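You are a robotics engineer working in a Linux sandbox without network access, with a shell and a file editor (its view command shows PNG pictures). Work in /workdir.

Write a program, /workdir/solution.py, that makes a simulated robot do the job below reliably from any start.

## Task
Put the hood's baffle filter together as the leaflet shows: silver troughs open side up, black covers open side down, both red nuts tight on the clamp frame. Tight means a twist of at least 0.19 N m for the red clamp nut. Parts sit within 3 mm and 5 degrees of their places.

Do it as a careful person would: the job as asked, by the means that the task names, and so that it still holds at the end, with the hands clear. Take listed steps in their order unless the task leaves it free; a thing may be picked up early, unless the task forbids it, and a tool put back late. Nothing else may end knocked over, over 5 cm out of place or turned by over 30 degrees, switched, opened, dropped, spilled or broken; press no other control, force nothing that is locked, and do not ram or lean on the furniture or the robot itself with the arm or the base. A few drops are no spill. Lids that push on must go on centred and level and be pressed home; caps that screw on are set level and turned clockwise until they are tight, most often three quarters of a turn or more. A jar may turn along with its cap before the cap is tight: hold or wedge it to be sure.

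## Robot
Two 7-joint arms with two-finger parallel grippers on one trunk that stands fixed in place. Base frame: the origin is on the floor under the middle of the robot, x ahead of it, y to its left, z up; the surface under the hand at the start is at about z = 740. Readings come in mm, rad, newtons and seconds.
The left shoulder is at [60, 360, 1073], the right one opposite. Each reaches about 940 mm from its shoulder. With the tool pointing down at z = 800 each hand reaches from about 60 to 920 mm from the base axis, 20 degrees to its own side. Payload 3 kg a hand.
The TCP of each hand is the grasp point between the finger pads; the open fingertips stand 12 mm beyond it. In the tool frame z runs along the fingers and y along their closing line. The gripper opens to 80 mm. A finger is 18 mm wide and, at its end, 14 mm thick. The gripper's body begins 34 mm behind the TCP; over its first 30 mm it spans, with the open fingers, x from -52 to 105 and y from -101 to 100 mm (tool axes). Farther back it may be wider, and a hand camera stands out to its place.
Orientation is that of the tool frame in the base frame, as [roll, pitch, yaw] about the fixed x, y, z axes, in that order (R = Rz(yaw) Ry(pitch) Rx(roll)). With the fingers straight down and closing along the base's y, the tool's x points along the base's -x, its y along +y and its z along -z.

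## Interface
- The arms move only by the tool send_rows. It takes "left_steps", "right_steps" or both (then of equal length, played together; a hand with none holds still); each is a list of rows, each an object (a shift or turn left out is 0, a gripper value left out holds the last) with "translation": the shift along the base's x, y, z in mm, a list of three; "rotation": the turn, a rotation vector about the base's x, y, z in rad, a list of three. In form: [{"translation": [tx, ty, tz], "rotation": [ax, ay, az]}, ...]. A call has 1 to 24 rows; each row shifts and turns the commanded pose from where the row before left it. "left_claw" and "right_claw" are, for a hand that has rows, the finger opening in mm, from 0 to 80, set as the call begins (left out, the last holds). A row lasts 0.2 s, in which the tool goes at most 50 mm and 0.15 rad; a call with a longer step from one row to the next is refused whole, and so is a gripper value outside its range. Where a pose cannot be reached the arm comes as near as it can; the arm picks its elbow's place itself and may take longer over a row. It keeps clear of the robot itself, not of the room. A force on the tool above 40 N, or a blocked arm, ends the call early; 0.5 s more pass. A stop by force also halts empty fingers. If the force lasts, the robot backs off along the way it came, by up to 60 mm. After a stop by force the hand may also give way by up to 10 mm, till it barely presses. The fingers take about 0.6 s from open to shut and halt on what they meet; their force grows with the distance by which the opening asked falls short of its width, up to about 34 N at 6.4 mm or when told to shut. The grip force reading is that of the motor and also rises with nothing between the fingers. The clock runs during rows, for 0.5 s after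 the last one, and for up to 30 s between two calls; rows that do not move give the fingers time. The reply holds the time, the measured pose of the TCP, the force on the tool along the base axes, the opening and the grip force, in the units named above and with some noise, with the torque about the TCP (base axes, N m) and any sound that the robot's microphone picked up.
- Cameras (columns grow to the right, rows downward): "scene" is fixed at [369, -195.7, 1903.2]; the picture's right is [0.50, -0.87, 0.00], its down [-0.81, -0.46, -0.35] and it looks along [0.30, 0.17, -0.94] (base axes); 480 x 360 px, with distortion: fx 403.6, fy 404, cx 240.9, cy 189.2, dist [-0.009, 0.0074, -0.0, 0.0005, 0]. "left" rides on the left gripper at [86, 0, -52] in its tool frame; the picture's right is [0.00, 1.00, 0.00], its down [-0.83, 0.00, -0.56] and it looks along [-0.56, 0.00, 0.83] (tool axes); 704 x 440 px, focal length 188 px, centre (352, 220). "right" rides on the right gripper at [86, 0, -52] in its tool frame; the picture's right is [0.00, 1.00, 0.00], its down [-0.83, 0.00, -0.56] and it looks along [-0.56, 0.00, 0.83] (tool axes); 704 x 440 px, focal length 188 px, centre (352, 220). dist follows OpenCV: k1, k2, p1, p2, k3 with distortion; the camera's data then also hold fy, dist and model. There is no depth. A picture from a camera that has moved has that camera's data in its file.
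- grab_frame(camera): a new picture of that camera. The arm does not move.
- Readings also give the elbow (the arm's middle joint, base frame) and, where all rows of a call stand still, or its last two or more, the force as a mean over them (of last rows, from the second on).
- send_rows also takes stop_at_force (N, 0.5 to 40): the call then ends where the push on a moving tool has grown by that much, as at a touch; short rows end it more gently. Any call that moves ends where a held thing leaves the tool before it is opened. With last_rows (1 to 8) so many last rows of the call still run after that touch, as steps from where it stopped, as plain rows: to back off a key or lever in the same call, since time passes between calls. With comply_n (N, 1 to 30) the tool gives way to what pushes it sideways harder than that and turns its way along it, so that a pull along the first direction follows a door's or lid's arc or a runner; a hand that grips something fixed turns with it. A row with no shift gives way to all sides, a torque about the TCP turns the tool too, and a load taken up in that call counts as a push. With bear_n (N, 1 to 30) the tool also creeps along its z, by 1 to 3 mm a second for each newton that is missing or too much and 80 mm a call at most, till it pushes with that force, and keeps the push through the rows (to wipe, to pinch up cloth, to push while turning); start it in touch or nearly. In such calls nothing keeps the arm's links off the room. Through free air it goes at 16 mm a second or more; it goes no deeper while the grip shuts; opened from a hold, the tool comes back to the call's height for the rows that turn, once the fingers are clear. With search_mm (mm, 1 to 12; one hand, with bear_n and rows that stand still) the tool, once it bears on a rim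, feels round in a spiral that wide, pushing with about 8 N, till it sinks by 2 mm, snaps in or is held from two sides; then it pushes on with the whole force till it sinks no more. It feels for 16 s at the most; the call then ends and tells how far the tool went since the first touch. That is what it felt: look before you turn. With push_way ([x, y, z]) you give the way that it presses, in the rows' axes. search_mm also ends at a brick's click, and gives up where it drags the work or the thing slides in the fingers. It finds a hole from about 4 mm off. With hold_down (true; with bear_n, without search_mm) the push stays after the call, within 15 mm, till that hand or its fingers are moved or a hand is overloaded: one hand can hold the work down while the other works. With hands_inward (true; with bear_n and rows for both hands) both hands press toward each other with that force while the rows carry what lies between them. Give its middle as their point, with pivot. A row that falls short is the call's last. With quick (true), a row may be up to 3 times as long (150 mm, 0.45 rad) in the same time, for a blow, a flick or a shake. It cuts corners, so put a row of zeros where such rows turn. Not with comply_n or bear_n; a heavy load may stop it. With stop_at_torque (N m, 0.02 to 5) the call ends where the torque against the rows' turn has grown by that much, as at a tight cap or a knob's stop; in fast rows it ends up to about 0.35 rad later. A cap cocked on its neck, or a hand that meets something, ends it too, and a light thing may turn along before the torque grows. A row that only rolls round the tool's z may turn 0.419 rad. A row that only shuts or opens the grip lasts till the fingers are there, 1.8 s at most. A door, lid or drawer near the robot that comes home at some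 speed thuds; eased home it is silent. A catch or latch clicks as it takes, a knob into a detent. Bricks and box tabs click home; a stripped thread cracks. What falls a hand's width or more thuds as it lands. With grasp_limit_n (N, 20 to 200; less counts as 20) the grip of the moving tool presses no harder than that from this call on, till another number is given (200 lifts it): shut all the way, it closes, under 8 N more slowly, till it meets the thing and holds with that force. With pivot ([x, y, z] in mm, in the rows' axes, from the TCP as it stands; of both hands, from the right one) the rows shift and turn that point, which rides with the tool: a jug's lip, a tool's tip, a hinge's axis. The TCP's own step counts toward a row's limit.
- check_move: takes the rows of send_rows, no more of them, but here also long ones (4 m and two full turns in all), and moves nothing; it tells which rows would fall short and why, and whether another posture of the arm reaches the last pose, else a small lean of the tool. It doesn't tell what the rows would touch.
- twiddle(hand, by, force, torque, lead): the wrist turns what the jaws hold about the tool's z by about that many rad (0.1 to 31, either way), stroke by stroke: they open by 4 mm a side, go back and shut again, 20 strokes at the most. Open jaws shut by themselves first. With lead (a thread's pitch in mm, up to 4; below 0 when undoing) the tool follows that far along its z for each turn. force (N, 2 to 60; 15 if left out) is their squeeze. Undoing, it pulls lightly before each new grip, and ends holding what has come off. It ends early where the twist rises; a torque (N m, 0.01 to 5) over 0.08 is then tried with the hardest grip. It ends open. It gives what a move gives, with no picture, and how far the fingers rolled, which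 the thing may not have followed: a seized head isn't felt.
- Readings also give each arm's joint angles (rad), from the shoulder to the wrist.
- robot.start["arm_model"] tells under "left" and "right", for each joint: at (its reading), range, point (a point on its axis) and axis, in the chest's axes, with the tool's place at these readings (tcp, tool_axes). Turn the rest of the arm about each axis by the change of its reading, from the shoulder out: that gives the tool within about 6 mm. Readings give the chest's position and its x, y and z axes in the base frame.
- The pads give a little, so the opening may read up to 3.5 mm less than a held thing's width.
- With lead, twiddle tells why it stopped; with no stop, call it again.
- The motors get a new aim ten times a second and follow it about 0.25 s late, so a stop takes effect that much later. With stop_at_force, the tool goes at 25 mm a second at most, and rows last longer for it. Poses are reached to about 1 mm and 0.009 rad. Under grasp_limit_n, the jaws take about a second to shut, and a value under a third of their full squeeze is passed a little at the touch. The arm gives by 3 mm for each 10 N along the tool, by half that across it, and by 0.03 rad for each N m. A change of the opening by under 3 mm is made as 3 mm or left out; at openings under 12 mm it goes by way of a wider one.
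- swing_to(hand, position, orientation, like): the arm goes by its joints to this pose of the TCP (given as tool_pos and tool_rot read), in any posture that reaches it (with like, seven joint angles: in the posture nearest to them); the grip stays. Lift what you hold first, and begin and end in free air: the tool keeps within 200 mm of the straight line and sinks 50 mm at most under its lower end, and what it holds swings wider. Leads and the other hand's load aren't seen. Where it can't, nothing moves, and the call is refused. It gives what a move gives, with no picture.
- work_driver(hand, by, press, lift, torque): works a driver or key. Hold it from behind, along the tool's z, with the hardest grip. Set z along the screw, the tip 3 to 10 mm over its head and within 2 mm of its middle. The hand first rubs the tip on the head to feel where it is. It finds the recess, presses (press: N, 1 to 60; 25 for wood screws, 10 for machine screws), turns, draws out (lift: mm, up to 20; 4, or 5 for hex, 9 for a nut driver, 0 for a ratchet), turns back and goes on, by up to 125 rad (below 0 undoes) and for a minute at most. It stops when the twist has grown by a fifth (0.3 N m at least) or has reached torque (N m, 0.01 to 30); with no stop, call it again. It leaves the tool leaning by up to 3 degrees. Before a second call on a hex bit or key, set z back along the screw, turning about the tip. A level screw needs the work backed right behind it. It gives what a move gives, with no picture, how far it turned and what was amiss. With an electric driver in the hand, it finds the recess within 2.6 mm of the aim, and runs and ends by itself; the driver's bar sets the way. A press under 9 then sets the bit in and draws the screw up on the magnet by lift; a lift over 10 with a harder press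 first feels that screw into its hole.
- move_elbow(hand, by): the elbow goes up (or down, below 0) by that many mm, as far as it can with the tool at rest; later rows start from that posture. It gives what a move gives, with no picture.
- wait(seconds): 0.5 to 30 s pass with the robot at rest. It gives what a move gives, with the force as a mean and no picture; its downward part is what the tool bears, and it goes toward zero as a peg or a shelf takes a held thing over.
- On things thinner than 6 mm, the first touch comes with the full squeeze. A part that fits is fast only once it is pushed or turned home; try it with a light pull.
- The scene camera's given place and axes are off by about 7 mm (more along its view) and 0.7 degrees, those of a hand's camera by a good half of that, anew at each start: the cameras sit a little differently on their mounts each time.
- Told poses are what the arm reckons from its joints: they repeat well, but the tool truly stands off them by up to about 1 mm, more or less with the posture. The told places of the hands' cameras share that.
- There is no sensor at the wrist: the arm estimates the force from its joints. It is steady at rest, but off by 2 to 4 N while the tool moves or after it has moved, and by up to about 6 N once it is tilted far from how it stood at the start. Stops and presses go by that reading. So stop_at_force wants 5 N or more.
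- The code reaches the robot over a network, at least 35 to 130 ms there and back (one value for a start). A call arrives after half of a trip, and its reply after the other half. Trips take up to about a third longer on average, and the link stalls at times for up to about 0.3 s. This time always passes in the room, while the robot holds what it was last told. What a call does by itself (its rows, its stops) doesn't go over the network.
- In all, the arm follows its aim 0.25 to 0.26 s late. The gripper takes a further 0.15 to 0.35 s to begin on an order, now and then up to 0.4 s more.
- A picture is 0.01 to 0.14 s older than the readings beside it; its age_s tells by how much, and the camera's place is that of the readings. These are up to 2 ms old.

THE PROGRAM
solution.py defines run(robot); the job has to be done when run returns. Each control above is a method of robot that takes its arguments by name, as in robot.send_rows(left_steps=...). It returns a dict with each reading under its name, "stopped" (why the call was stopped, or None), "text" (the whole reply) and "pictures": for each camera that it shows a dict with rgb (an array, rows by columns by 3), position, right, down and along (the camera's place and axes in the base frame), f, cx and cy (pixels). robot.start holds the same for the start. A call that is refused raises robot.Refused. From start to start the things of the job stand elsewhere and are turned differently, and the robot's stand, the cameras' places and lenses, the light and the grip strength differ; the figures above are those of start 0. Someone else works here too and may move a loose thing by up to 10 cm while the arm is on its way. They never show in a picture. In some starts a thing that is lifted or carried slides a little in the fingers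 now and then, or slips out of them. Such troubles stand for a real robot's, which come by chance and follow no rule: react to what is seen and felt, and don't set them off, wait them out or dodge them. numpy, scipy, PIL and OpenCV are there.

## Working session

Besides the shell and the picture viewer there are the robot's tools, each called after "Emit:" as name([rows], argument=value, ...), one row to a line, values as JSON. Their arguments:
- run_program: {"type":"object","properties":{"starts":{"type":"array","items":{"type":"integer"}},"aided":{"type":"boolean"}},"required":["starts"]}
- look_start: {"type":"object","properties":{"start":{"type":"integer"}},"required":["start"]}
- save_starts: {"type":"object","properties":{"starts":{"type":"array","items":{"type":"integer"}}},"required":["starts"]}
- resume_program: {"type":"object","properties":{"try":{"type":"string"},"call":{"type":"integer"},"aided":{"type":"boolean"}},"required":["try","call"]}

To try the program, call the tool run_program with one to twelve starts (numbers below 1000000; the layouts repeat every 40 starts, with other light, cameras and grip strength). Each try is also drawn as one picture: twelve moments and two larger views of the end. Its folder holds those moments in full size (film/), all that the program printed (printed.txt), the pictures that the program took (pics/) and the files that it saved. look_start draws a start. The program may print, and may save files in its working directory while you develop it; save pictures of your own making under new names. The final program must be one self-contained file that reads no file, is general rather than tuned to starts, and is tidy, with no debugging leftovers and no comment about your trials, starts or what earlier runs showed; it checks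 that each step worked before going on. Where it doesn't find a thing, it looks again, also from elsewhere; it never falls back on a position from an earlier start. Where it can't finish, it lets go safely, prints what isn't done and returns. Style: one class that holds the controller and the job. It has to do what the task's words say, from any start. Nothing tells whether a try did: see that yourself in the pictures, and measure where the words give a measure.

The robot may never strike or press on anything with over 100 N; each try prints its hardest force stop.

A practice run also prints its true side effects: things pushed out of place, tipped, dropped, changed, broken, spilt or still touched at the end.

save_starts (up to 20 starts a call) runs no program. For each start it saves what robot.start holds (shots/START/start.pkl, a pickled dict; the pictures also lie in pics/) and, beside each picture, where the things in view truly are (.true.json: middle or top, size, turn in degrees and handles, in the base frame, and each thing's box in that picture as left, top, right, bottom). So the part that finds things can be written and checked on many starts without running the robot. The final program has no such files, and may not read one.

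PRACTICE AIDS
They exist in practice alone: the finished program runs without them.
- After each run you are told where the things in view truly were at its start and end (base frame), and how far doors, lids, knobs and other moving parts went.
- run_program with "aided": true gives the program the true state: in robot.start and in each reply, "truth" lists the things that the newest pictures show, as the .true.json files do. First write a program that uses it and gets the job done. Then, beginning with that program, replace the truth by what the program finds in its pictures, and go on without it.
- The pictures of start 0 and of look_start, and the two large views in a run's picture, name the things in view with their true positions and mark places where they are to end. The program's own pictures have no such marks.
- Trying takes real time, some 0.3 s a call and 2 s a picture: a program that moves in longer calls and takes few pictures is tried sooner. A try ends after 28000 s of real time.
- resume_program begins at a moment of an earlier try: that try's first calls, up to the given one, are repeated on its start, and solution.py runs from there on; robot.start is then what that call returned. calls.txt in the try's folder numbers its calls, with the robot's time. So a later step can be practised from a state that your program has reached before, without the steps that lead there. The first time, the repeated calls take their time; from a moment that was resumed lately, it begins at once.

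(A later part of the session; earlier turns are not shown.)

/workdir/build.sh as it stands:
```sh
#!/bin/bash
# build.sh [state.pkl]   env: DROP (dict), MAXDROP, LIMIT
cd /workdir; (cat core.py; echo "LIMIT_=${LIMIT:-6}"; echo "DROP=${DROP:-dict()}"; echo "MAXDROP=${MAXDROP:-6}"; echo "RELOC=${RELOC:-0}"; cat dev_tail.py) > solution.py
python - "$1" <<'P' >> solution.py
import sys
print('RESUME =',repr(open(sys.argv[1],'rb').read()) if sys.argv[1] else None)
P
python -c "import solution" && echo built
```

```bash
cd /workdir; cp core.py core_037.py; LIMIT=12 ./build.sh; cat nn.sh
```

```text
built
grep -v "^ *#\|^ *\(frame\|trough\|cover\|clamp\|nut\|mat\) \|fit p.* clamp\|> approach\|UNSEATED\|STROKE\|survey\|changed by as" runs/$1/log.txt | sed 's/ p-\?0.0 r-\?0.0//g; s/TRUE //; s/share /s/; s/ \+/ /g' | cut -c1-170 | sed -n "${2:-1},${3:-60}p"
```

Emit:
run_program(starts=[48,56,100,101,102,103,104,105,106,107,108,109], aided=true)

```text
start 48: the program ran to its end; ended at 1065 s after 700 calls; force stops 0; side effects: none; picture: runs/038_start48/film.png
truly, at the start (base frame, mm): filter frame middle [702.0, 94.0, 760.0], turned -180.0 degrees; silver trough middle [619.0, 339.0, 747.0], turned -21.0 degrees; silver trough middle [442.0, 363.0, 747.0], turned 147.0 degrees; silver trough middle [717.0, 326.0, 747.0], turned -4.0 degrees; silver trough middle [799.0, 339.0, 747.0], turned -8.0 degrees; black cover middle [663.0, 491.0, 747.0], turned -83.0 degrees; black cover middle [704.0, 575.0, 747.0], turned 80.0 degrees; black cover middle [442.0, -11.0, 747.0], turned -156.0 degrees; clamp frame middle [734.0, -194.0, 756.0], turned -90.0 degrees; red clamp nut middle [479.0, -323.0, 747.0], turned 38.0 degrees; red clamp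 nut middle [529.0, -338.0, 747.0], turned -80.0 degrees
truly, at the end (base frame, mm): filter frame middle [640.0, 121.0, 760.0], turned 177.0 degrees; silver trough middle [721.0, 118.0, 751.0], turned 177.0 degrees; silver trough middle [667.0, 120.0, 751.0], turned -3.0 degrees; silver trough middle [613.0, 122.0, 751.0], turned 177.0 degrees; silver trough middle [560.0, 125.0, 751.0], turned 177.0 degrees; black cover middle [694.0, 119.0, 758.0], turned 177.0 degrees; black cover middle [640.0, 121.0, 758.0], turned -3.0 degrees; black cover middle [586.0, 124.0, 758.0], turned 177.0 degrees; clamp frame middle [641.0, 121.0, 781.0], turned 177.0 degrees; red clamp nut middle [529.0, 126.0, 776.0], turned 51.0 degrees; red clamp nut middle [751.0, 116.0, 776.0], turned -107.0 degrees
The baffle filter is together and both nuts are tight.
t1065 calls 700 elbow 455 shift#38 missed#98 no_approach#113 no_pick#113 left_the#123 RECOVER#124 UNSEATED#136 left_the#144 RECOVER#145 UNSEATED#158 no_pick#158 drag#232 down#250 left_the#304 RECOVER#305 UNSEATED#316 no_pick#316 left_the#361 RECOVER#362 UNSEATED#373 drag#402 down#497 UNSEATED#514

start 56: the program ran to its end; ended at 1006 s after 657 calls; force stops 0; side effects: none; picture: runs/038_start56/film.png
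truly, at the start (base frame, mm): filter frame middle [696.0, 130.0, 760.0], turned -94.0 degrees; silver trough middle [523.0, 352.0, 747.0], turned -123.0 degrees; silver trough middle [701.0, 366.0, 747.0], turned -6.0 degrees; silver trough middle [773.0, 364.0, 747.0], turned 0.0 degrees; silver trough middle [854.0, 257.0, 747.0], turned -3.0 degrees; black cover middle [557.0, 451.0, 747.0], turned 89.0 degrees; black cover middle [748.0, 652.0, 747.0], turned -66.0 degrees; black cover middle [608.0, -161.0, 747.0], turned 13.0 degrees; clamp frame middle [795.0, -169.0, 756.0], turned -95.0 degrees; red clamp nut middle [480.0, -211.0, 747.0], turned -131.0 degrees; red clamp nut middle [539.0, -312.0, 747.0], turned -32.0 degrees
truly, at the end (base frame, mm): filter frame middle [697.0, 133.0, 760.0], turned -96.0 degrees; silver trough middle [705.0, 213.0, 751.0], turned -96.0 degrees; silver trough middle [700.0, 159.0, 751.0], turned -96.0 degrees; silver trough middle [694.0, 106.0, 751.0], turned -96.0 degrees; silver trough middle [688.0, 52.0, 751.0], turned -96.0 degrees; black cover middle [691.0, 79.0, 758.0], turned 84.0 degrees; black cover middle [697.0, 132.0, 758.0], turned -96.0 degrees; black cover middle [703.0, 186.0, 758.0], turned 84.0 degrees; clamp frame middle [697.0, 132.0, 781.0], turned -96.0 degrees; red clamp nut middle [709.0, 243.0, 776.0], turned -134.0 degrees; red clamp nut middle [684.0, 22.0, 776.0], turned -39.0 degrees
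The baffle filter is together and both nuts are tight.
t1005 calls 657 elbow 476 drag#129 drag#138 drag#147 drag#249 left_the#273 RECOVER#274 UNSEATED#298 left_the#310 RECOVER#311 UNSEATED#325 down#362 left_the#377 RECOVER#378 UNSEATED#390 no_pick#390 missed#544 no_approach#557 no_pick#557

start 100: the program ran to its end; ended at 984 s after 663 calls; force stops 0; side effects: none; picture: runs/038_start100/film.png
truly, at the start (base frame, mm): filter frame middle [682.0, 24.0, 760.0], turned -86.0 degrees; silver trough middle [564.0, 370.0, 747.0], turned -86.0 degrees; silver trough middle [545.0, 239.0, 747.0], turned -124.0 degrees; silver trough middle [759.0, 257.0, 747.0], turned 12.0 degrees; silver trough middle [864.0, 264.0, 747.0], turned 3.0 degrees; black cover middle [797.0, 400.0, 747.0], turned -85.0 degrees; black cover middle [738.0, 530.0, 747.0], turned 40.0 degrees; black cover middle [480.0, -411.0, 747.0], turned -68.0 degrees; clamp frame middle [784.0, -244.0, 756.0], turned -90.0 degrees; red clamp nut middle [399.0, -266.0, 747.0], turned 103.0 degrees; red clamp nut middle [864.0, -412.0, 747.0], turned -107.0 degrees
truly, at the end (base frame, mm): filter frame middle [681.0, 24.0, 760.0], turned -91.0 degrees; silver trough middle [682.0, -3.0, 751.0], turned -91.0 degrees; silver trough middle [681.0, -57.0, 751.0], turned -91.0 degrees; silver trough middle [683.0, 51.0, 751.0], turned 89.0 degrees; silver trough middle [683.0, 105.0, 751.0], turned 89.0 degrees; black cover middle [681.0, -30.0, 758.0], turned -91.0 degrees; black cover middle [682.0, 24.0, 758.0], turned 89.0 degrees; black cover middle [683.0, 78.0, 758.0], turned -91.0 degrees; clamp frame middle [682.0, 23.0, 781.0], turned -91.0 degrees;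 red clamp nut middle [680.0, -87.0, 776.0], turned 56.0 degrees; red clamp nut middle [683.0, 135.0, 776.0], turned -132.0 degrees
The baffle filter is together and both nuts are tight.
t984 calls 663 elbow 431 drag#137 drag#258 down#480 UNSEATED#497

start 101: the program ran to its end; ended at 797 s after 552 calls; force stops 0; side effects: none; picture: runs/038_start101/film.png
truly, at the start (base frame, mm): filter frame middle [758.0, 73.0, 760.0], turned -98.0 degrees; silver trough middle [456.0, 288.0, 747.0], turned -104.0 degrees; silver trough middle [679.0, 335.0, 747.0], turned 8.0 degrees; silver trough middle [782.0, 308.0, 747.0], turned 7.0 degrees; silver trough middle [927.0, 427.0, 747.0], turned -169.0 degrees; black cover middle [724.0, 470.0, 747.0], turned -100.0 degrees; black cover middle [663.0, 587.0, 747.0], turned -103.0 degrees; black cover middle [493.0, 77.0, 747.0], turned -149.0 degrees; clamp frame middle [753.0, -210.0, 756.0], turned -94.0 degrees; red clamp nut middle [477.0, -383.0, 747.0], turned -11.0 degrees; red clamp nut middle [605.0, -98.0, 747.0], turned 104.0 degrees
truly, at the end (base frame, mm): filter frame middle [759.0, 72.0, 760.0], turned -99.0 degrees; silver trough middle [771.0, 152.0, 751.0], turned -99.0 degrees; silver trough middle [763.0, 99.0, 751.0], turned 81.0 degrees; silver trough middle [747.0, -8.0, 751.0], turned 82.0 degrees; black cover middle [751.0, 19.0, 758.0], turned -99.0 degrees; black cover middle [759.0, 72.0, 758.0], turned -99.0 degrees; black cover middle [767.0, 125.0, 758.0], turned -99.0 degrees; clamp frame middle [759.0, 72.0, 781.0], turned -99.0 degrees; red clamp nut middle [742.0, -37.0, 776.0], turned -15.0 degrees; red clamp nut middle [776.0, 182.0, 776.0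], turned 104.0 degrees
The baffle filter is together and both nuts are tight.
t796 calls 552 elbow 464 drag#131 drag#230 down#305

start 102: the program ran to its end; ended at 828 s after 571 calls; force stops 0; side effects: none; picture: runs/038_start102/film.png
truly, at the start (base frame, mm): filter frame middle [580.0, 138.0, 760.0], turned 21.0 degrees; silver trough middle [487.0, 353.0, 747.0], turned -79.0 degrees; silver trough middle [695.0, 379.0, 747.0], turned 0.0 degrees; silver trough middle [786.0, 378.0, 747.0], turned -2.0 degrees; silver trough middle [887.0, 328.0, 747.0], turned -18.0 degrees; black cover middle [687.0, 500.0, 747.0], turned -91.0 degrees; black cover middle [748.0, 651.0, 747.0], turned -92.0 degrees; black cover middle [626.0, -119.0, 747.0], turned 1.0 degrees; clamp frame middle [775.0, -183.0, 756.0], turned -91.0 degrees; red clamp nut middle [560.0, -39.0, 747.0], turned -3.0 degrees; red clamp nut middle [489.0, -307.0, 747.0], turned 120.0 degrees
truly, at the end (base frame, mm): filter frame middle [574.0, 145.0, 760.0], turned 18.0 degrees; silver trough middle [651.0, 170.0, 751.0], turned -162.0 degrees; silver trough middle [600.0, 153.0, 751.0], turned -162.0 degrees; silver trough middle [549.0, 136.0, 751.0], turned -162.0 degrees; silver trough middle [497.0, 120.0, 751.0], turned -162.0 degrees; black cover middle [523.0, 128.0, 758.0], turned -162.0 degrees; black cover middle [575.0, 144.0, 758.0], turned -162.0 degrees; black cover middle [626.0, 162.0, 758.0], turned 18.0 degrees; clamp frame middle [574.0, 144.0, 781.0], turned -162.0 degrees; red clamp nut middle [680.0, 178.0, 776.0], turned -30.0 degrees; red clamp nut middle [468.0, 111.0, 776.0], turned 174.0 degrees
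The baffle filter is together and both nuts are tight.
t827 calls 571 elbow 480 drag#134 drag#229 left_the#254 RECOVER#255 UNSEATED#267

start 103: the program ran to its end; ended at 957 s after 652 calls; force stops 0; side effects: none; picture: runs/038_start103/film.png
truly, at the start (base frame, mm): filter frame middle [735.0, -58.0, 760.0], turned -168.0 degrees; silver trough middle [530.0, 93.0, 747.0], turned -175.0 degrees; silver trough middle [659.0, 168.0, 747.0], turned 24.0 degrees; silver trough middle [770.0, 176.0, 747.0], turned 9.0 degrees; silver trough middle [901.0, 295.0, 747.0], turned 13.0 degrees; black cover middle [718.0, 302.0, 747.0], turned -91.0 degrees; black cover middle [706.0, 412.0, 747.0], turned -122.0 degrees; black cover middle [608.0, -311.0, 747.0], turned -176.0 degrees; clamp frame middle [784.0, -344.0, 756.0], turned -90.0 degrees; red clamp nut middle [606.0, -517.0, 747.0], turned 10.0 degrees; red clamp nut middle [502.0, -280.0, 747.0], turned 168.0 degrees
truly, at the end (base frame, mm): filter frame middle [653.0, -94.0, 760.0], turned -169.0 degrees; silver trough middle [733.0, -78.0, 751.0], turned -169.0 degrees; silver trough middle [680.0, -88.0, 751.0], turned 11.0 degrees; silver trough middle [627.0, -99.0, 751.0], turned 11.0 degrees; silver trough middle [574.0, -110.0, 751.0], turned 12.0 degrees; black cover middle [707.0, -83.0, 758.0], turned -169.0 degrees; black cover middle [653.0, -94.0, 758.0], turned -169.0 degrees; black cover middle [600.0, -105.0, 758.0], turned 11.0 degrees; clamp frame middle [654.0, -94.0, 781.0], turned 11.0 degrees; red clamp nut middle [544.0, -116.0, 776.0], turned 44.0 degrees; red clamp nut middle [762.0, -73.0, 776.0], turned 136.0 degrees
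The baffle filter is together and both nuts are tight.
t957 calls 652 elbow 403 shift#42 left_the#82 RECOVER#83 UNSEATED#94 no_pick#94 missed#99 no_approach#115 no_pick#115 drag#215 down#236 drag#356

start 104: the program ran to its end; ended at 950 s after 654 calls; force stops 0; side effects: none; picture: runs/038_start104/film.png
truly, at the start (base frame, mm): filter frame middle [686.0, 2.0, 760.0], turned -92.0 degrees; silver trough middle [403.0, 82.0, 747.0], turned -98.0 degrees; silver trough middle [629.0, 225.0, 747.0], turned 10.0 degrees; silver trough middle [737.0, 224.0, 747.0], turned -9.0 degrees; silver trough middle [917.0, 199.0, 747.0], turned 120.0 degrees; black cover middle [595.0, 348.0, 747.0], turned -91.0 degrees; black cover middle [735.0, 471.0, 747.0], turned 74.0 degrees; black cover middle [419.0, -139.0, 747.0], turned -79.0 degrees; clamp frame middle [730.0, -279.0, 756.0], turned -86.0 degrees; red clamp nut middle [644.0, -572.0, 747.0], turned -120.0 degrees; red clamp nut middle [411.0, -211.0, 747.0], turned 47.0 degrees
truly, at the end (base frame, mm): filter frame middle [686.0, 5.0, 760.0], turned -95.0 degrees; silver trough middle [688.0, 32.0, 751.0], turned -95.0 degrees; silver trough middle [684.0, -22.0, 751.0], turned 85.0 degrees; silver trough middle [693.0, 86.0, 751.0], turned -95.0 degrees; silver trough middle [679.0, -76.0, 751.0], turned 85.0 degrees; black cover middle [690.0, 59.0, 758.0], turned -95.0 degrees; black cover middle [686.0, 5.0, 758.0], turned 85.0 degrees; black cover middle [681.0, -49.0, 758.0], turned -95.0 degrees; clamp frame middle [686.0, 5.0, 781.0], turned 85.0 degrees; red clamp nut middle [676.0, -106.0, 776.0], turned -120.0 degrees; red clamp nut middle [696.0, 115.0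, 776.0], turned 47.0 degrees
The baffle filter is together and both nuts are tight.
t949 calls 654 elbow 403 left_the#52 RECOVER#53 UNSEATED#65 no_pick#65 left_the#78 RECOVER#81 drag#163 no_approach#174 no_pick#174 RECOVER#274 down#275 drag#340

start 105: the program ran to its end; ended at 715 s after 487 calls; force stops 0; side effects: none; picture: runs/038_start105/film.png
truly, at the start (base frame, mm): filter frame middle [631.0, -11.0, 760.0], turned 7.0 degrees; silver trough middle [561.0, 174.0, 747.0], turned -95.0 degrees; silver trough middle [689.0, 490.0, 747.0], turned -39.0 degrees; silver trough middle [704.0, 208.0, 747.0], turned -1.0 degrees; silver trough middle [784.0, 207.0, 747.0], turned -15.0 degrees; black cover middle [809.0, 355.0, 747.0], turned 79.0 degrees; black cover middle [508.0, 366.0, 747.0], turned -74.0 degrees; black cover middle [415.0, -402.0, 747.0], turned 144.0 degrees; clamp frame middle [734.0, -294.0, 756.0], turned -90.0 degrees; red clamp nut middle [609.0, -509.0, 747.0], turned -122.0 degrees; red clamp nut middle [577.0, -333.0, 747.0], turned -158.0 degrees; baffle filter leaflet middle [948.0, -19.0, 873.0], turned -90.0 degrees
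truly, at the end (base frame, mm): filter frame middle [634.0, -12.0, 760.0], turned 7.0 degrees; silver trough middle [714.0, -2.0, 751.0], turned -173.0 degrees; silver trough middle [607.0, -15.0, 751.0], turned -173.0 degrees; silver trough middle [661.0, -9.0, 751.0], turned 7.0 degrees; silver trough middle [553.0, -22.0, 751.0], turned -173.0 degrees; black cover middle [687.0, -5.0, 758.0], turned 7.0 degrees; black cover middle [580.0, -19.0, 758.0], turned -173.0 degrees; black cover middle [634.0, -12.0, 758.0], turned -173.0 degrees; clamp frame middle [634.0, -12.0, 781.0], turned -173.0 degrees; red clamp nut middle [524.0, -26.0, 776.0], turned -112.0 degrees; red clamp nut middle [744.0, 2.0, 776.0], turned -171.0 degrees
The baffle filter is together and both nuts are tight.
t715 calls 487 elbow 391 drag#136

start 106: the program ran to its end; ended at 806 s after 537 calls; force stops 0; side effects: none; picture: runs/038_start106/film.png
truly, at the start (base frame, mm): filter frame middle [526.0, 145.0, 760.0], turned 2.0 degrees; silver trough middle [526.0, 343.0, 747.0], turned 57.0 degrees; silver trough middle [674.0, 361.0, 747.0], turned -6.0 degrees; silver trough middle [747.0, 111.0, 747.0], turned -37.0 degrees; silver trough middle [843.0, 405.0, 747.0], turned -82.0 degrees; black cover middle [772.0, 511.0, 747.0], turned -97.0 degrees; black cover middle [548.0, 569.0, 747.0], turned -18.0 degrees; black cover middle [390.0, -214.0, 747.0], turned 171.0 degrees; clamp frame middle [854.0, -244.0, 756.0], turned 169.0 degrees; red clamp nut middle [682.0, -338.0, 747.0], turned 48.0 degrees; red clamp nut middle [512.0, 5.0, 747.0], turned -144.0 degrees
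truly, at the end (base frame, mm): filter frame middle [525.0, 145.0, 760.0], turned -1.0 degrees; silver trough middle [607.0, 144.0, 751.0], turned -1.0 degrees; silver trough middle [552.0, 145.0, 751.0], turned 179.0 degrees; silver trough middle [498.0, 146.0, 751.0], turned -1.0 degrees; silver trough middle [444.0, 147.0, 751.0], turned 179.0 degrees; black cover middle [471.0, 146.0, 758.0], turned 179.0 degrees; black cover middle [525.0, 146.0, 758.0], turned 179.0 degrees; black cover middle [579.0, 145.0, 758.0], turned 179.0 degrees; clamp frame middle [526.0, 146.0, 781.0], turned 179.0 degrees; red clamp nut middle [414.0, 147.0, 776.0], turned 47.0 degrees; red clamp nut middle [636.0, 143.0, 776.0], turned 147.0 degrees
The baffle filter is together and both nuts are tight.
t805 calls 537 elbow 428 RECOVER#234 down#235

start 107: the program ran to its end; ended at 770 s after 519 calls; force stops 0; side effects: none; picture: runs/038_start107/film.png
truly, at the start (base frame, mm): filter frame middle [662.0, 84.0, 760.0], turned -96.0 degrees; silver trough middle [427.0, 390.0, 747.0], turned -169.0 degrees; silver trough middle [654.0, 319.0, 747.0], turned -2.0 degrees; silver trough middle [722.0, 321.0, 747.0], turned 1.0 degrees; silver trough middle [793.0, 312.0, 747.0], turned 4.0 degrees; black cover middle [719.0, 438.0, 747.0], turned -89.0 degrees; black cover middle [769.0, 530.0, 747.0], turned 103.0 degrees; black cover middle [496.0, -212.0, 747.0], turned 94.0 degrees; clamp frame middle [732.0, -187.0, 756.0], turned -88.0 degrees; red clamp nut middle [499.0, -51.0, 747.0], turned 99.0 degrees; red clamp nut middle [557.0, -312.0, 747.0], turned 64.0 degrees; baffle filter leaflet middle [958.0, 75.0, 873.0], turned -87.0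 degrees
truly, at the end (base frame, mm): filter frame middle [667.0, 82.0, 760.0], turned -100.0 degrees; silver trough middle [662.0, 56.0, 751.0], turned 81.0 degrees; silver trough middle [681.0, 162.0, 751.0], turned -100.0 degrees; silver trough middle [672.0, 109.0, 751.0], turned 80.0 degrees; silver trough middle [654.0, 3.0, 751.0], turned 81.0 degrees; black cover middle [676.0, 136.0, 758.0], turned -100.0 degrees; black cover middle [658.0, 29.0, 758.0], turned 80.0 degrees; black cover middle [667.0, 82.0, 758.0], turned 80.0 degrees; clamp frame middle [668.0, 82.0, 781.0], turned -100.0 degrees; red clamp nut middle [686.0, 192.0, 776.0], turned 96.0 degrees; red clamp nut middle [648.0, -27.0, 776.0], turned 52.0 degrees
The baffle filter is together and both nuts are tight.
t770 calls 519 elbow 416 missed#230 no_approach#243 no_pick#243

start 108: the program ran to its end; ended at 767 s after 540 calls; force stops 0; side effects: none; picture: runs/038_start108/film.png
truly, at the start (base frame, mm): filter frame middle [513.0, 31.0, 760.0], turned 7.0 degrees; silver trough middle [628.0, 274.0, 747.0], turned 3.0 degrees; silver trough middle [530.0, 271.0, 747.0], turned 31.0 degrees; silver trough middle [768.0, 42.0, 747.0], turned -153.0 degrees; silver trough middle [752.0, 259.0, 747.0], turned 11.0 degrees; black cover middle [764.0, 394.0, 747.0], turned -91.0 degrees; black cover middle [508.0, 469.0, 747.0], turned 2.0 degrees; black cover middle [499.0, -255.0, 747.0], turned -99.0 degrees; clamp frame middle [724.0, -234.0, 756.0], turned -83.0 degrees; red clamp nut middle [560.0, -333.0, 747.0], turned -12.0 degrees; red clamp nut middle [534.0, -153.0, 747.0], turned -30.0 degrees
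truly, at the end (base frame, mm): filter frame middle [513.0, 27.0, 760.0], turned 4.0 degrees; silver trough middle [486.0, 25.0, 751.0], turned 4.0 degrees; silver trough middle [540.0, 29.0, 751.0], turned 4.0 degrees; silver trough middle [594.0, 33.0, 751.0], turned -176.0 degrees; silver trough middle [432.0, 22.0, 751.0], turned 4.0 degrees; black cover middle [459.0, 23.0, 758.0], turned -176.0 degrees; black cover middle [513.0, 27.0, 758.0], turned -176.0 degrees; black cover middle [566.0, 31.0, 758.0], turned -176.0 degrees; clamp frame middle [512.0, 27.0, 781.0], turned -176.0 degrees; red clamp nut middle [402.0, 19.0, 776.0], turned -23.0 degrees; red clamp nut middle [624.0, 35.0, 776.0], turned -82.0 degrees
The baffle filter is together and both nuts are tight.
t766 calls 540 elbow 384

start 109: the program ran to its end; ended at 833 s after 562 calls; force stops 0; side effects: none; picture: runs/038_start109/film.png
truly, at the start (base frame, mm): filter frame middle [752.0, 81.0, 760.0], turned -91.0 degrees; silver trough middle [463.0, 317.0, 747.0], turned -41.0 degrees; silver trough middle [591.0, 317.0, 747.0], turned 11.0 degrees; silver trough middle [767.0, 325.0, 747.0], turned 6.0 degrees; silver trough middle [540.0, 159.0, 747.0], turned 101.0 degrees; black cover middle [670.0, 453.0, 747.0], turned 92.0 degrees; black cover middle [676.0, 572.0, 747.0], turned -44.0 degrees; black cover middle [498.0, 8.0, 747.0], turned 178.0 degrees; clamp frame middle [710.0, -215.0, 756.0], turned -96.0 degrees; red clamp nut middle [506.0, -304.0, 747.0], turned 55.0 degrees; red clamp nut middle [569.0, -318.0, 747.0], turned 86.0 degrees
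truly, at the end (base frame, mm): filter frame middle [750.0, 81.0, 760.0], turned -94.0 degrees; silver trough middle [745.0, 1.0, 751.0], turned -94.0 degrees; silver trough middle [749.0, 54.0, 751.0], turned 86.0 degrees; silver trough middle [753.0, 108.0, 751.0], turned 86.0 degrees; silver trough middle [756.0, 162.0, 751.0], turned 86.0 degrees; black cover middle [755.0, 135.0, 758.0], turned 86.0 degrees; black cover middle [751.0, 81.0, 758.0], turned -94.0 degrees; black cover middle [747.0, 28.0, 758.0], turned -94.0 degrees; clamp frame middle [751.0, 81.0, 781.0], turned -94.0 degrees; red clamp nut middle [742.0, -30.0, 776.0], turned 33.0 degrees; red clamp nut middle [759.0, 192.0, 776.0], turned 62.0 degrees
The baffle filter is together and both nuts are tight.
t833 calls 562 elbow 408 down#266 down#315 UNSEATED#330 missed#461 no_approach#474 no_pick#474
```

View /workdir/runs/038_start101/film.png

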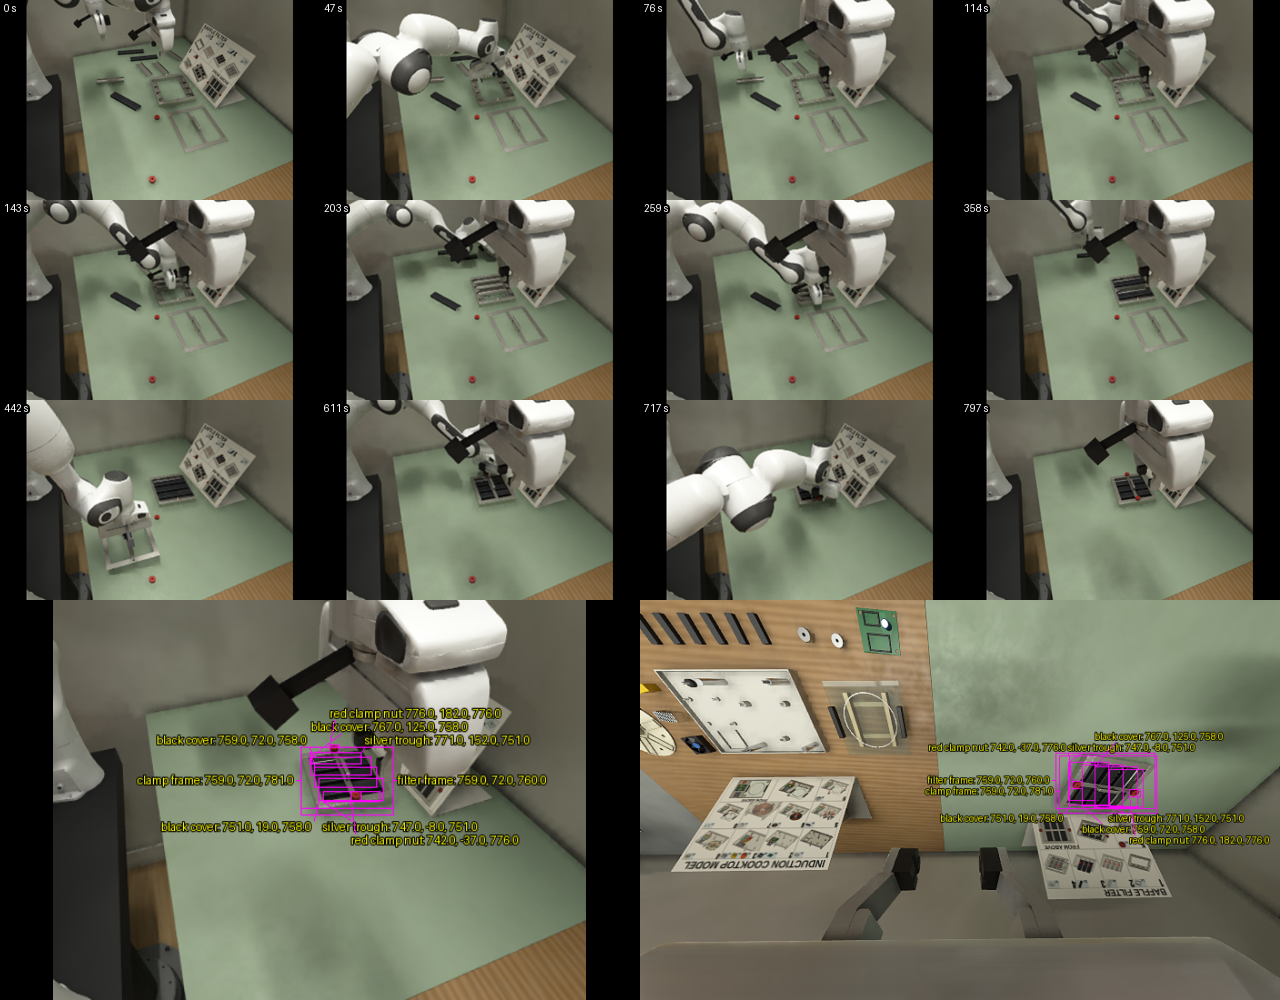

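```bash
cd /workdir; grep TOUCH runs/038_start101/log.txt; for s in 104 106 109; do echo == $s; grep -n "RECOVER\|> recover\|> set_down" runs/038_start$s/log.txt | head; done
```

```text
    TOUCH trough 0.5 TRUE d[-0.1 -0.1 -0. ] yaw -0.1 tilt 0
    TOUCH trough 0.4 TRUE d[ 0.6  0.6 -0. ] yaw -0.1 tilt 0
    TOUCH trough 0.5 TRUE d[ 0.4  0.6 -0. ] yaw 0.0 tilt 0
    TOUCH trough 0.4 TRUE d[-0.2  0.4 -0. ] yaw -0.0 tilt 0
    TOUCH cover 0.5 TRUE d[ 0.5  0.  -0. ] yaw -0.2 tilt 0
    TOUCH cover 0.7 TRUE d[ 1.5  0.5 -0. ] yaw 0.0 tilt 0
    TOUCH cover 0.6 TRUE d[ 0.8  0.1 -0. ] yaw -0.0 tilt 0
    TOUCH clamp 0.7 TRUE d[-0.2 -0.3 -0.3] yaw -0.0 tilt 0
== 104
81:  > recover
113:  > recover
355:  > recover
357:    > set_down
== 106
309:  > recover
311:    > set_down
== 109
347:> set_down
407:> set_down
```

```bash
cd /workdir; sed -n 285,312p runs/038_start106/log.txt | cut -c1-230; echo; sed -n 330,358p runs/038_start104/log.txt | cut -c1-230
```

```text
    #216 t321 send_ l4 (472.0 162.4 777.5|y-88.0 p0.1 r0.0) e [-0.4  0.4 -5. ] o 0.0 N22 F [-2.8, 1.0, 6.6] tz 0.05 q3 0.03 q7 -1.05 ey 281 {'bear_n': 6}
    TOUCH cover 0.3 TRUE d[ 0.8 -0.4  0. ] yaw 0.3 tilt 0
    #217 t323 send_ l8 (471.9 162.5 858.3|y-88.0 p0.1 r0.0) e [-0.1  0.1 -1.7] o 0.0 N22 F [-1.4, -0.1, -0.2] tz -0.04 q3 0.06 q7 -1.07 ey 307 
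> pick left cover grip(-14.0 0.0 19.5|y0.0 p0.0 r0.0) at(547.0 571.0 740.0|y75.0 p0.0 r0.0)
  > approach left cover grip(-14.0 0.0 19.5|y0.0 p0.0 r0.0) at(547.0 571.0 740.0|y75.0 p0.0 r0.0) 54
    #218 t325 send_ l7 (507.5 359.4 857.5|y-87.7 p0.1 r0.0) e [-0.2 -0.5 -2.2] o 54.4 N0 F [-0.9, -1.3, -0.1] tz 0.15 q3 -0.09 q7 -1.54 ey 356 {'left_claw': 54}
    #219 t331 send_ l23 (507.0 359.8 858.6|y75.3 p-0.2 r0.1) e [-0.7 -0.1 -1.1] o 54.4 N0 F [-1.3, 0.6, 1.2] tz -0.04 q3 -0.34 q7 1.25 ey 345 {'left_claw': 54}
    #220 t332 swing l0 (506.7 359.6 859.0|y75.2 p-0.3 r0.1) e [-1.  -0.3 -0.8] o 54.4 N0 F [-1.1, -1.0, -0.2] tz 0.15 q3 -0.01 q7 1.32 ey 359 
    #221 t334 send_ l7 (543.4 558.2 859.1|y75.0 p0.0 r0.2) e [ 0.   0.7 -0.4] o 54.4 N0 F [-1.8, 0.5, -0.1] tz 0.03 q3 -0.14 q7 0.87 ey 411 {'left_claw': 54}
    fit p222 cover (547.5 569.2 740.0|y72.4 p0.0 r-0.0) share 0.74 TRUE d[-0.5  0.2 -0. ] yaw 0.4 tilt 0
    #223 t336 send_ l4 (543.7 556.6 795.3|y72.5 p0.3 r-0.2) e [ 0.4  0.7 -0.2] o 54.4 N0 F [-0.7, 0.2, 1.7] tz 0.16 q3 -0.10 q7 0.79 ey 424 
    fit p224 cover (547.4 569.3 740.0|y72.5 p0.0 r-0.0) share 0.71 TRUE d[-0.6  0.3 -0. ] yaw 0.5 tilt 0
    #225 t337 send_ l4 (542.9 555.7 779.4|y72.6 p-0.3 r0.2) e [ 0.2  0.4 -0.3] o 54.4 N0 F [-0.6, -0.2, -0.1] tz 0.0 q3 -0.10 q7 0.80 ey 425 
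  #226 t339 send_ l5 (542.8 555.0 759.4|y72.6 p-0.3 r0.2) e [ 0.1 -0.3 -0.4] o 54.4 N0 F [0.0, 0.7, 1.3] tz -0.05 q3 -0.09 q7 0.79 ey 428 {'stop_at_force': 7}
  #227 t341 send_ l1 (542.8 555.0 759.6|y72.6 p-0.3 r0.2) e [ 0.1 -0.3 -0.2] o 39.6 N29 F [-0.1, 0.7, 1.0] tz -0.06 q3 -0.09 q7 0.79 ey 428 {'left_claw': 0}
  #228 t342 send_ l6 (543.2 555.8 811.6|y72.6 p-0.3 r0.2) e [ 0.5  0.5 -0.2] o 39.6 N29 F [-1.4, -0.7, -1.5] tz -0.1 q3 -0.13 q7 0.81 ey 417 
  fit p229 held cover (547.1 570.6 792.0|y72.4 p-0.0 r0.0) share 0.65 ch 1.0 TRUE d[-0.9  0.6  0. ] yaw 0.4 tilt 0
> set_in left cover grip(-14.0 0.0 19.5|y0.0 p0.0 r0.0) at(547.1 570.6 792.0|y72.4 p-0.0 r0.0) 6
  #230 t346 send_ l10 (532.5 372.7 812.5|y72.6 p-0.3 r0.2) e [-0.9  0.1 -0.1] o 39.6 N29 F [-0.1, 1.3, 0.0] tz 0.04 q3 -0.09 q7 1.20 ey 354 
  #231 t351 send_ l24 (533.6 372.6 812.8|y-63.9 p0.0 r0.3) e [ 0.2 -0.   0.2] o 39.6 N28 F [-0.9, 0.6, -0.4] tz 0.02 q3 0.36 q7 -0.91 ey 408 
  #232 t353 send_ l6 (533.0 372.4 812.5|y-87.3 p-0.3 r0.2) e [-0.4 -0.2 -0.1] o 39.6 N29 F [-0.9, 0.4, -0.4] tz 0.03 q3 0.44 q7 -1.28 ey 418 
  #233 t355 send_ l10 (523.5 190.1 812.8|y-87.7 p-0.4 r0.1) e [-0.5  0.2 -0.6] o 39.6 N29 F [-1.3, 0.2, -0.8] tz -0.08 q3 0.47 q7 -0.88 ey 357 
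  fit p234 held cover (524.8 174.3 796.1|y-87.9 p-0.2 r-0.1) share 0.72 ch 3.1 TRUE d[ 0.8 -0.7  3.1] yaw 0.1 tilt 0
  fit p234 frame (526.4 144.4 740.7|y-178.0 p0.0 r-0.0) share 0.70 TRUE d[ 0.4 -0.6  0.7] yaw -0.0 tilt 0
  > recover
    #235 t357 send_ l3 (523.5 190.0 812.7|y-87.7 p-0.4 r0.1) e [-0.5  0.1 -0.7] o 39.6 N29 F [-1.4, 0.1, -0.9] tz -0.07 q3 0.47 q7 -0.88 ey 357 
    > set_down
      #236 t360 send_ l10 (718.8 176.2 808.4|y-87.7 p-0.4 r0.1) e [ 0.2  0.4 -0.3] o 39.6 N29 F [-2.3, 0.1, -1.8] tz 0.09 q3 0.42 q7 -1.01 ey 353 

  #256 t375 send_ l3 (672.0 -51.1 784.9|y-1.9 p-0.4 r0.1) e [-0.4 -0.2 -3.1] o 39.5 N32 F [1.0, 1.2, -0.9] tz 0.07 q3 0.08 q7 0.61 ey 198 
  fit p257 held cover (685.4 -51.6 767.8|y-1.9 p0.1 r-0.0) share 0.95 ch 0.0 TRUE d[ 0.4 -0.6 -1.2] yaw 0.1 tilt 0
  fit p257 frame (687.1 2.6 740.4|y-91.8 p0.0 r-0.0) share 0.70 TRUE d[1.1 0.6 0.4] yaw 0.2 tilt 0
  #258 t377 send_ l4 (671.6 -51.5 770.9|y-1.8 p-0.4 r0.1) e [-0.8 -0.6 -2.3] o 39.5 N32 F [-0.4, -0.7, 0.5] tz 0.05 q3 0.07 q7 0.61 ey 196 {'stop_at_force': 7}
  fit p259 held cover (684.3 -52.0 753.4|y-1.8 p-1.7 r-0.0) share 0.83 ch 3.3 TRUE d[-0.9  0.  -2.6] yaw 0.2 tilt 3
  #260 t379 send_ l5 (672.1 -51.4 793.2|y-1.8 p-0.6 r0.1) e [-0.3 -0.5 -2.6] o 39.5 N32 F [1.0, 0.9, 0.6] tz -0.07 q3 0.08 q7 0.61 ey 199 
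  fit p261 held cover (681.6 -51.8 776.6|y-1.8 p-3.2 r-0.0) share 0.81 ch 3.5 TRUE d[-4.8  0.2 -2.4] yaw -0.8 tilt 3
  fit p261 frame (686.5 2.5 740.5|y-92.0 p0.0 r-0.0) share 0.73 TRUE d[0.6 0.5 0.5] yaw -0.0 tilt 0
  #262 t380 send_ l3 (674.9 -51.3 808.3|y-1.9 p2.6 r-0.0) e [-1.1 -0.2 -2.8] o 39.5 N32 F [1.5, 0.5, -0.8] tz -0.09 q3 0.10 q7 0.58 ey 202 
  #263 t382 send_ l4 (675.2 -51.4 782.1|y-1.9 p2.6 r-0.0) e [-0.8 -0.3 -3. ] o 39.5 N33 F [0.4, -1.6, -0.7] tz 0.08 q3 0.09 q7 0.58 ey 198 
  #264 t383 send_ l3 (675.9 -51.2 785.3|y-1.9 p2.5 r0.5) e [-1.  -0.4 -2.8] o 39.5 N32 F [0.3, 0.5, -1.9] tz -0.01 q3 0.09 q7 0.58 ey 198 
  fit p265 held cover (684.1 -51.4 768.2|y-1.9 p-0.1 r0.4) share 0.75 ch 0.4 TRUE d[-4.9 -0.5 -1.8] yaw 0.1 tilt 0
  fit p265 frame (687.2 2.6 740.4|y-91.8 p0.0 r-0.1) share 0.75 TRUE d[1.2 0.6 0.4] yaw 0.2 tilt 0
  #266 t384 send_ l3 (677.6 -51.1 785.2|y-1.9 p2.5 r0.1) e [-0.4 -0.4 -2.8] o 39.5 N32 F [0.4, 0.4, -2.1] tz -0.03 q3 0.09 q7 0.58 ey 199 
  fit p267 held cover (690.4 -51.6 766.6|y-1.9 p1.5 r-0.0) share 0.90 ch 5.1 TRUE d[-0.4 -0.6 -3.4] yaw 0.1 tilt 0
  fit p267 frame (687.1 2.2 740.2|y-91.8 p0.1 r-0.1) share 0.77 TRUE d[1.2 0.2 0.2] yaw 0.2 tilt 0
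  #268 t386 send_ l3 (671.5 -51.5 785.9|y-1.9 p1.2 r0.0) e [-1.  -0.7 -3.2] o 39.5 N32 F [1.4, -0.4, -0.9] tz -0.03 q3 0.09 q7 0.59 ey 199 
  #269 t387 send_ l3 (671.8 -51.4 786.3|y-1.9 p1.2 r0.0) e [-1.  -0.7 -2.9] o 39.5 N32 F [1.3, 1.2, -1.6] tz 0.03 q3 0.09 q7 0.59 ey 199 
  fit p270 held cover (685.2 -51.9 768.0|y-1.9 p0.2 r-0.1) share 0.71 ch 0.2 TRUE d[ 0.2  0.1 -3. ] yaw 0.1 tilt 2
  fit p270 frame (687.1 2.5 740.5|y-91.8 p0.1 r-0.1) share 0.75 TRUE d[1.1 0.5 0.5] yaw 0.2 tilt 0
  #271 t389 send_ l5 (672.0 -51.4 772.4|y-1.9 p0.8 r0.1) e [-0.8 -0.7 -1.7] o 39.5 N32 F [-2.2, 1.1, 0.4] tz 0.07 q3 0.08 q7 0.60 ey 197 {'stop_at_force': 7}
  fit p272 held cover (685.7 -51.9 755.6|y-1.9 p-2.7 r-0.0) share 0.92 ch 5.5 TRUE d[ 0.4  0.1 -2.4] yaw 0.1 tilt 4
  #273 t391 send_ l5 (672.2 -51.1 792.2|y-1.9 p1.2 r-0.0) e [-0.6 -0.4 -2.3] o 39.5 N32 F [1.0, 0.4, -0.3] tz -0.1 q3 0.09 q7 0.59 ey 200 
  fit p274 held cover (685.8 -51.6 775.3|y-1.9 p-2.3 r-0.1) share 0.77 ch 0.0 TRUE d[ 0.6 -0.6 -2.7] yaw 0.1 tilt 4
  fit p274 frame (687.0 2.8 740.5|y-91.6 p0.0 r-0.1) share 0.69 TRUE d[1.1 0.8 0.5] yaw 0.4 tilt 0
  > recover
    #275 t393 send_ l4 (672.2 -51.1 812.2|y-1.9 p1.2 r-0.0) e [-0.6 -0.4 -2.7] o 39.5 N33 F [0.6, 0.6, 0.2] tz -0.16 q3 0.09 q7 0.59 ey 201 
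    > set_down
      #276 t397 send_ l19 (519.9 -27.0 807.2|y-91.4 p3.7 r-0.1) e [-0.6  0.  -2.2] o 39.5 N32 F [1.6, -1.0, -1.3] tz -0.06 q3 0.36 q7 -0.60 ey 248 
```

```bash
cd /workdir; for d in runs/038_*; do echo $d $(grep "STROKE 1" $d/log.txt | awk '{print $3,$5}' | tr '\n' ' '); done; cat nl.py; grep -h "     >>" runs/038_*/log.txt | sed 's/[-0-9.]\+/N/g' | sort | uniq -c | sort -rn | head -20
```

```text
runs/038_start100 N24 -0.08 N25 0.06 N24 0.10 N25 0.18 N24 0.21 N24 0.24 N25 -0.03 N25 0.14 N24 0.18 N25 0.05 N24 0.15 N24 0.28 N24 0.24
runs/038_start101 N24 0.01 N25 0.01 N24 0.37 N24 0.32 N25 0.13 N25 0.31 N25 0.27
runs/038_start102 N24 0.15 N24 0.00 N25 0.05 N25 0.03 N25 0.28 N25 0.11 N25 0.24 N25 0.23
runs/038_start103 N26 0.11 N27 -0.04 N26 0.27 N28 0.39 N26 -0.04 N27 -0.01 N26 0.32 N26 0.34
runs/038_start104 N25 -0.13 N25 0.00 N26 0.06 N25 0.29 N25 0.29 N25 -0.06 N25 -0.07 N24 0.28 N26 0.23
runs/038_start105 N31 0.05 N31 0.33 N31 0.36 N31 -0.11 N31 0.26 N30 0.34
runs/038_start106 N29 0.07 N29 0.29 N29 0.44 N29 0.45 N29 0.40
runs/038_start107 N25 0.11 N25 0.42 N24 0.20 N24 0.30 N25 -0.01 N24 -0.01 N25 0.32 N25 0.19 N24 0.27
runs/038_start108 N25 -0.06 N26 0.38 N25 0.28 N25 0.07 N26 0.03 N26 0.14 N25 0.19 N25 0.24 N25 0.32
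runs/038_start109 N25 -0.02 N26 0.16 N25 0.37 N25 0.10 N25 0.34 N25 -0.01 N25 0.21 N25 0.23
runs/038_start48 N24 0.22 N24 0.18 N24 0.19 N24 0.36 N24 0.28
runs/038_start56 N26 -0.03 N26 0.33 N25 0.09 N26 0.26 N25 0.05 N26 0.35 N26 0.24
import pickle,sys,glob,re,numpy as np
for d in sorted(glob.glob('runs/'+sys.argv[1])):
    M={m['n']:m for m in pickle.load(open(d+'/meta.pkl','rb'))}; out=[]; L=open(d+'/log.txt').read().split('\n'); want=False
    for l in L:
        if '> drive' in l: out.append('\n  drive'); want=True
        m=re.search(r'STROKE (\S+) (N\S+) tw (\S+)',l)
        if m: out.append('%s:%s'%(m.group(1),m.group(3))); N=m.group(2); want=True
        m=re.search(r'fit p(\d+) nut',l)
        if m and want and M[int(m.group(1))]['truth']:
            want=False; m=M[int(m.group(1))]; T=m['truth']; f=[t for t in T if t['name']=='filter frame'][0]
            n=min((t for t in T if 'nut' in t['name']),key=lambda t:np.linalg.norm(m['tool'][:2,3]-t['centre'][:2]))
            out.append('[%d,%d|%d|%d]'%(*n['centre'][:2],n['centre'][2]-776,(n['yaw']-f['yaw'])%360))
    print(d,N if out else '',*out)
     11        >> stopped in row N (left hand): the held thing left the tool; the commanded pose is now the measured one
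      7          >> stopped in row N (right hand): the force on the tool changed by as much as was asked; the commanded pose now lies on the row's line, as far along as the tool got
      6        >> stopped in row N (left hand): the force on the tool changed by as much as was asked; the commanded pose now lies on the row's line, as far along as the tool got
      4          >> stopped in row N (left hand): the force on the tool changed by as much as was asked; the commanded pose now lies on the row's line, as far along as the tool got
      3        >> stopped in row N (right hand): the force on the tool changed by as much as was asked; the commanded pose now lies on the row's line, as far along as the tool got
      3          >> the right tool went since the first touch: [N, N, N]
      3          >> stopped in row N (right hand): it sank and bears again, or is held from two sides; the commanded pose is now the measured one
      2          >> the left tool went since the first touch: [N, N, N]
      2          >> stopped in row N (left hand): it sank and bears again, or is held from two sides; the commanded pose is now the measured one
```

```bash
cd /workdir; sed -n 1296,1315p core.py; awk 'length>125' core.py | wc -l; awk 'length>120' core.py | wc -l; awk 'length>130' core.py | wc -l; python -m pyflakes core.py 2>&1 | head
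```

```text
        def doubt(poses, slack):
            points = carry(poses.astype(np.float32), form.points[::3].astype(np.float32))
            i, j = np.moveaxis(np.clip((points[..., :2] - [MAP_X[0], MAP_Y[0]]) / CELL + 0.5, 0, np.array(floor.shape) - 1).astype(int), -1, 0)
            sunk = (floor[i, j] - points[..., 2]).max(-1)
            return 0.03 * np.clip(sunk / slack - 1, 0, 8) + 0.1 * abs(poses[..., 2, 1])

        poses = self.landings(part, 100000)
        for slack, survivors in ((5, 400), (4, 400), (3, 200), (2.2, 100), (1.6, 60), (1.2, 30), (1, 12)):
            keep = self.dice.permutation(len(form.points))[:80]
            flat = poses.reshape(-1, 4, 4)
            scores = np.mean([self.match(view, flat, form.points[keep], form.ways[keep], slack) for view in views], axis=0)
            scores = (scores - np.concatenate([doubt(some, slack) for some in np.array_split(flat, 20)])).reshape(poses.shape[:2])
            poses = poses[np.arange(len(poses)), scores.argmax(1)][np.argsort(-scores.max(1))[:survivors]]
            x, y, z, yaw, pitch, roll = self.dice.normal(size=(6, survivors, 12000 // survivors)) * slack * 0.6
            steps = pose(2 * x, y, z, yaw / form.size[0], pitch / form.size[0], roll / form.size[1])
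            steps[:, 0] = np.eye(4)
            poses = poses[:, None] @ steps
        fits = [self.refine(views, part.kind, T, others, [3, 2, 1, 0.5, 2, 2], 3)[0] for T in poses[:, 0]]
        T = self.search(views, kind, level(fits[0], TABLE), others, 0.7, x=1.5, y=1.5, yaw=1)
        T = level(self.refine(views, part.kind, T, others, FLAT, 2)[0], TABLE)
31
49
12
python3.13: No module named pyflakes
```

```bash
cd /workdir; python nl.py '038_start10[0279]' | cut -c1-420; python nl.py '038_start48' | cut -c1-420
```

```text
runs/038_start100 N24 
  drive [690,-87|6|84] 0:0.00 [689,-88|5|148] 0:0.07 [689,-88|4|211] 0:-0.03 [690,-88|3|275] 0:0.07 [690,-88|2|339] 0:0.05 [689,-88|1|43] 1:-0.08 [690,-88|1|137] 1:0.06 [689,-86|0|200] 1:0.10 [689,-87|0|153] 1:0.18 [689,-87|0|151] 1:0.21 [689,-88|0|148] 1:0.24 [689,-87|0|147] 
  drive [683,134|5|170] 0:0.01 [682,134|4|236] 0:-0.11 [682,134|4|301] 0:0.09 [683,134|3|9] 0:0.00 [683,134|2|72] 0:-0.17 [682,134|1|136] 1:-0.03 [682,134|0|200] 1:0.14 [682,134|0|334] 1:0.18 [683,135|0|326] 1:0.05 [683,134|0|323] 1:0.15 [682,134|0|322] 1:0.28 [681,134|0|320] 1:0.24 [683,135|0|319]
runs/038_start102 N25 
  drive [682,179|5|175] 0:0.03 [682,179|5|240] 0:0.07 [682,179|4|307] 0:0.00 [681,179|3|15] 0:0.03 [682,179|2|86] 0:0.06 [681,179|1|154] 0:0.09 [681,179|0|222] 1:0.15 [681,179|0|329] 1:0.00 [681,179|0|321] 1:0.05 [681,179|0|318] 1:0.03 [679,179|0|316] 1:0.28 [681,179|0|315] 1:0.11 [681,179|0|314] 1:0.24 [680,179|0|313] 
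  drive [468,111|6|61] 0:0.12 [468,111|5|125] 0:-0.18 [469,111|4|190] 0:0.07 [468,111|3|253] 0:0.34 [468,111|2|315] 0:0.03 [469,111|1|15] 0:0.15 [469,111|1|77] 1:0.23 [468,111|0|156]
runs/038_start107 N24 
  drive [674,195|5|33] 0:0.04 [674,195|4|102] 0:0.04 [674,195|4|172] 0:0.05 [673,194|3|240] 0:0.15 [674,194|2|308] 0:-0.09 [674,194|1|18] 1:0.11 [676,194|1|117] 1:0.42 [675,194|0|214] 1:0.20 [674,194|0|199] 1:0.30 [674,194|0|196] 
  drive [648,-27|6|92] 0:0.04 [648,-27|5|157] 0:-0.09 [648,-27|4|220] 0:-0.16 [649,-27|3|281] 0:0.13 [648,-27|2|341] 0:0.03 [648,-27|1|42] 1:-0.01 [648,-27|1|131] 1:-0.01 [648,-26|0|214] 1:0.32 [648,-27|0|156] 1:0.19 [647,-26|0|154] 1:0.27 [648,-27|0|152]
runs/038_start109 N25 
  drive [755,191|5|23] 0:0.03 [755,192|5|83] 0:0.18 [755,192|4|143] 0:0.11 [754,192|3|203] 0:-0.05 [755,192|2|263] 0:0.15 [755,192|1|323] 1:-0.02 [754,192|0|51] 1:0.16 [754,192|0|164] 1:0.37 [753,190|0|161] 1:0.10 [754,191|0|157] 1:0.34 [756,192|0|156] 
  drive [743,-30|6|68] 0:-0.01 [744,-30|5|120] 0:-0.01 [743,-30|4|170] 0:-0.06 [743,-30|3|222] 0:-0.08 [743,-30|2|275] 0:-0.01 [743,-30|1|325] 1:-0.01 [744,-30|0|29] 1:0.21 [743,-29|0|133] 1:0.23 [742,-30|0|127]
runs/038_start48 N24 
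  drive [753,121|5|283] 0:0.01 [752,120|4|343] 0:-0.01 [752,120|4|41] 0:-0.05 [752,120|3|103] 0:-0.10 [752,121|2|161] 0:0.11 [752,120|1|221] 0:0.02 [752,121|0|280] 0:0.32 [752,121|0|80] 1:0.22 [751,121|0|76] 
  drive [529,126|6|179] 0:0.02 [530,126|5|238] 0:0.01 [530,126|4|299] 0:-0.10 [530,126|3|359] 0:-0.15 [530,126|2|58] 0:0.06 [530,126|1|118] 0:0.00 [530,126|1|178] 0:0.07 [529,126|0|247] 1:0.18 [531,126|0|240] 1:0.19 [529,126|0|236] 1:0.36 [530,126|0|235] 1:0.28 [529,126|0|234]
```

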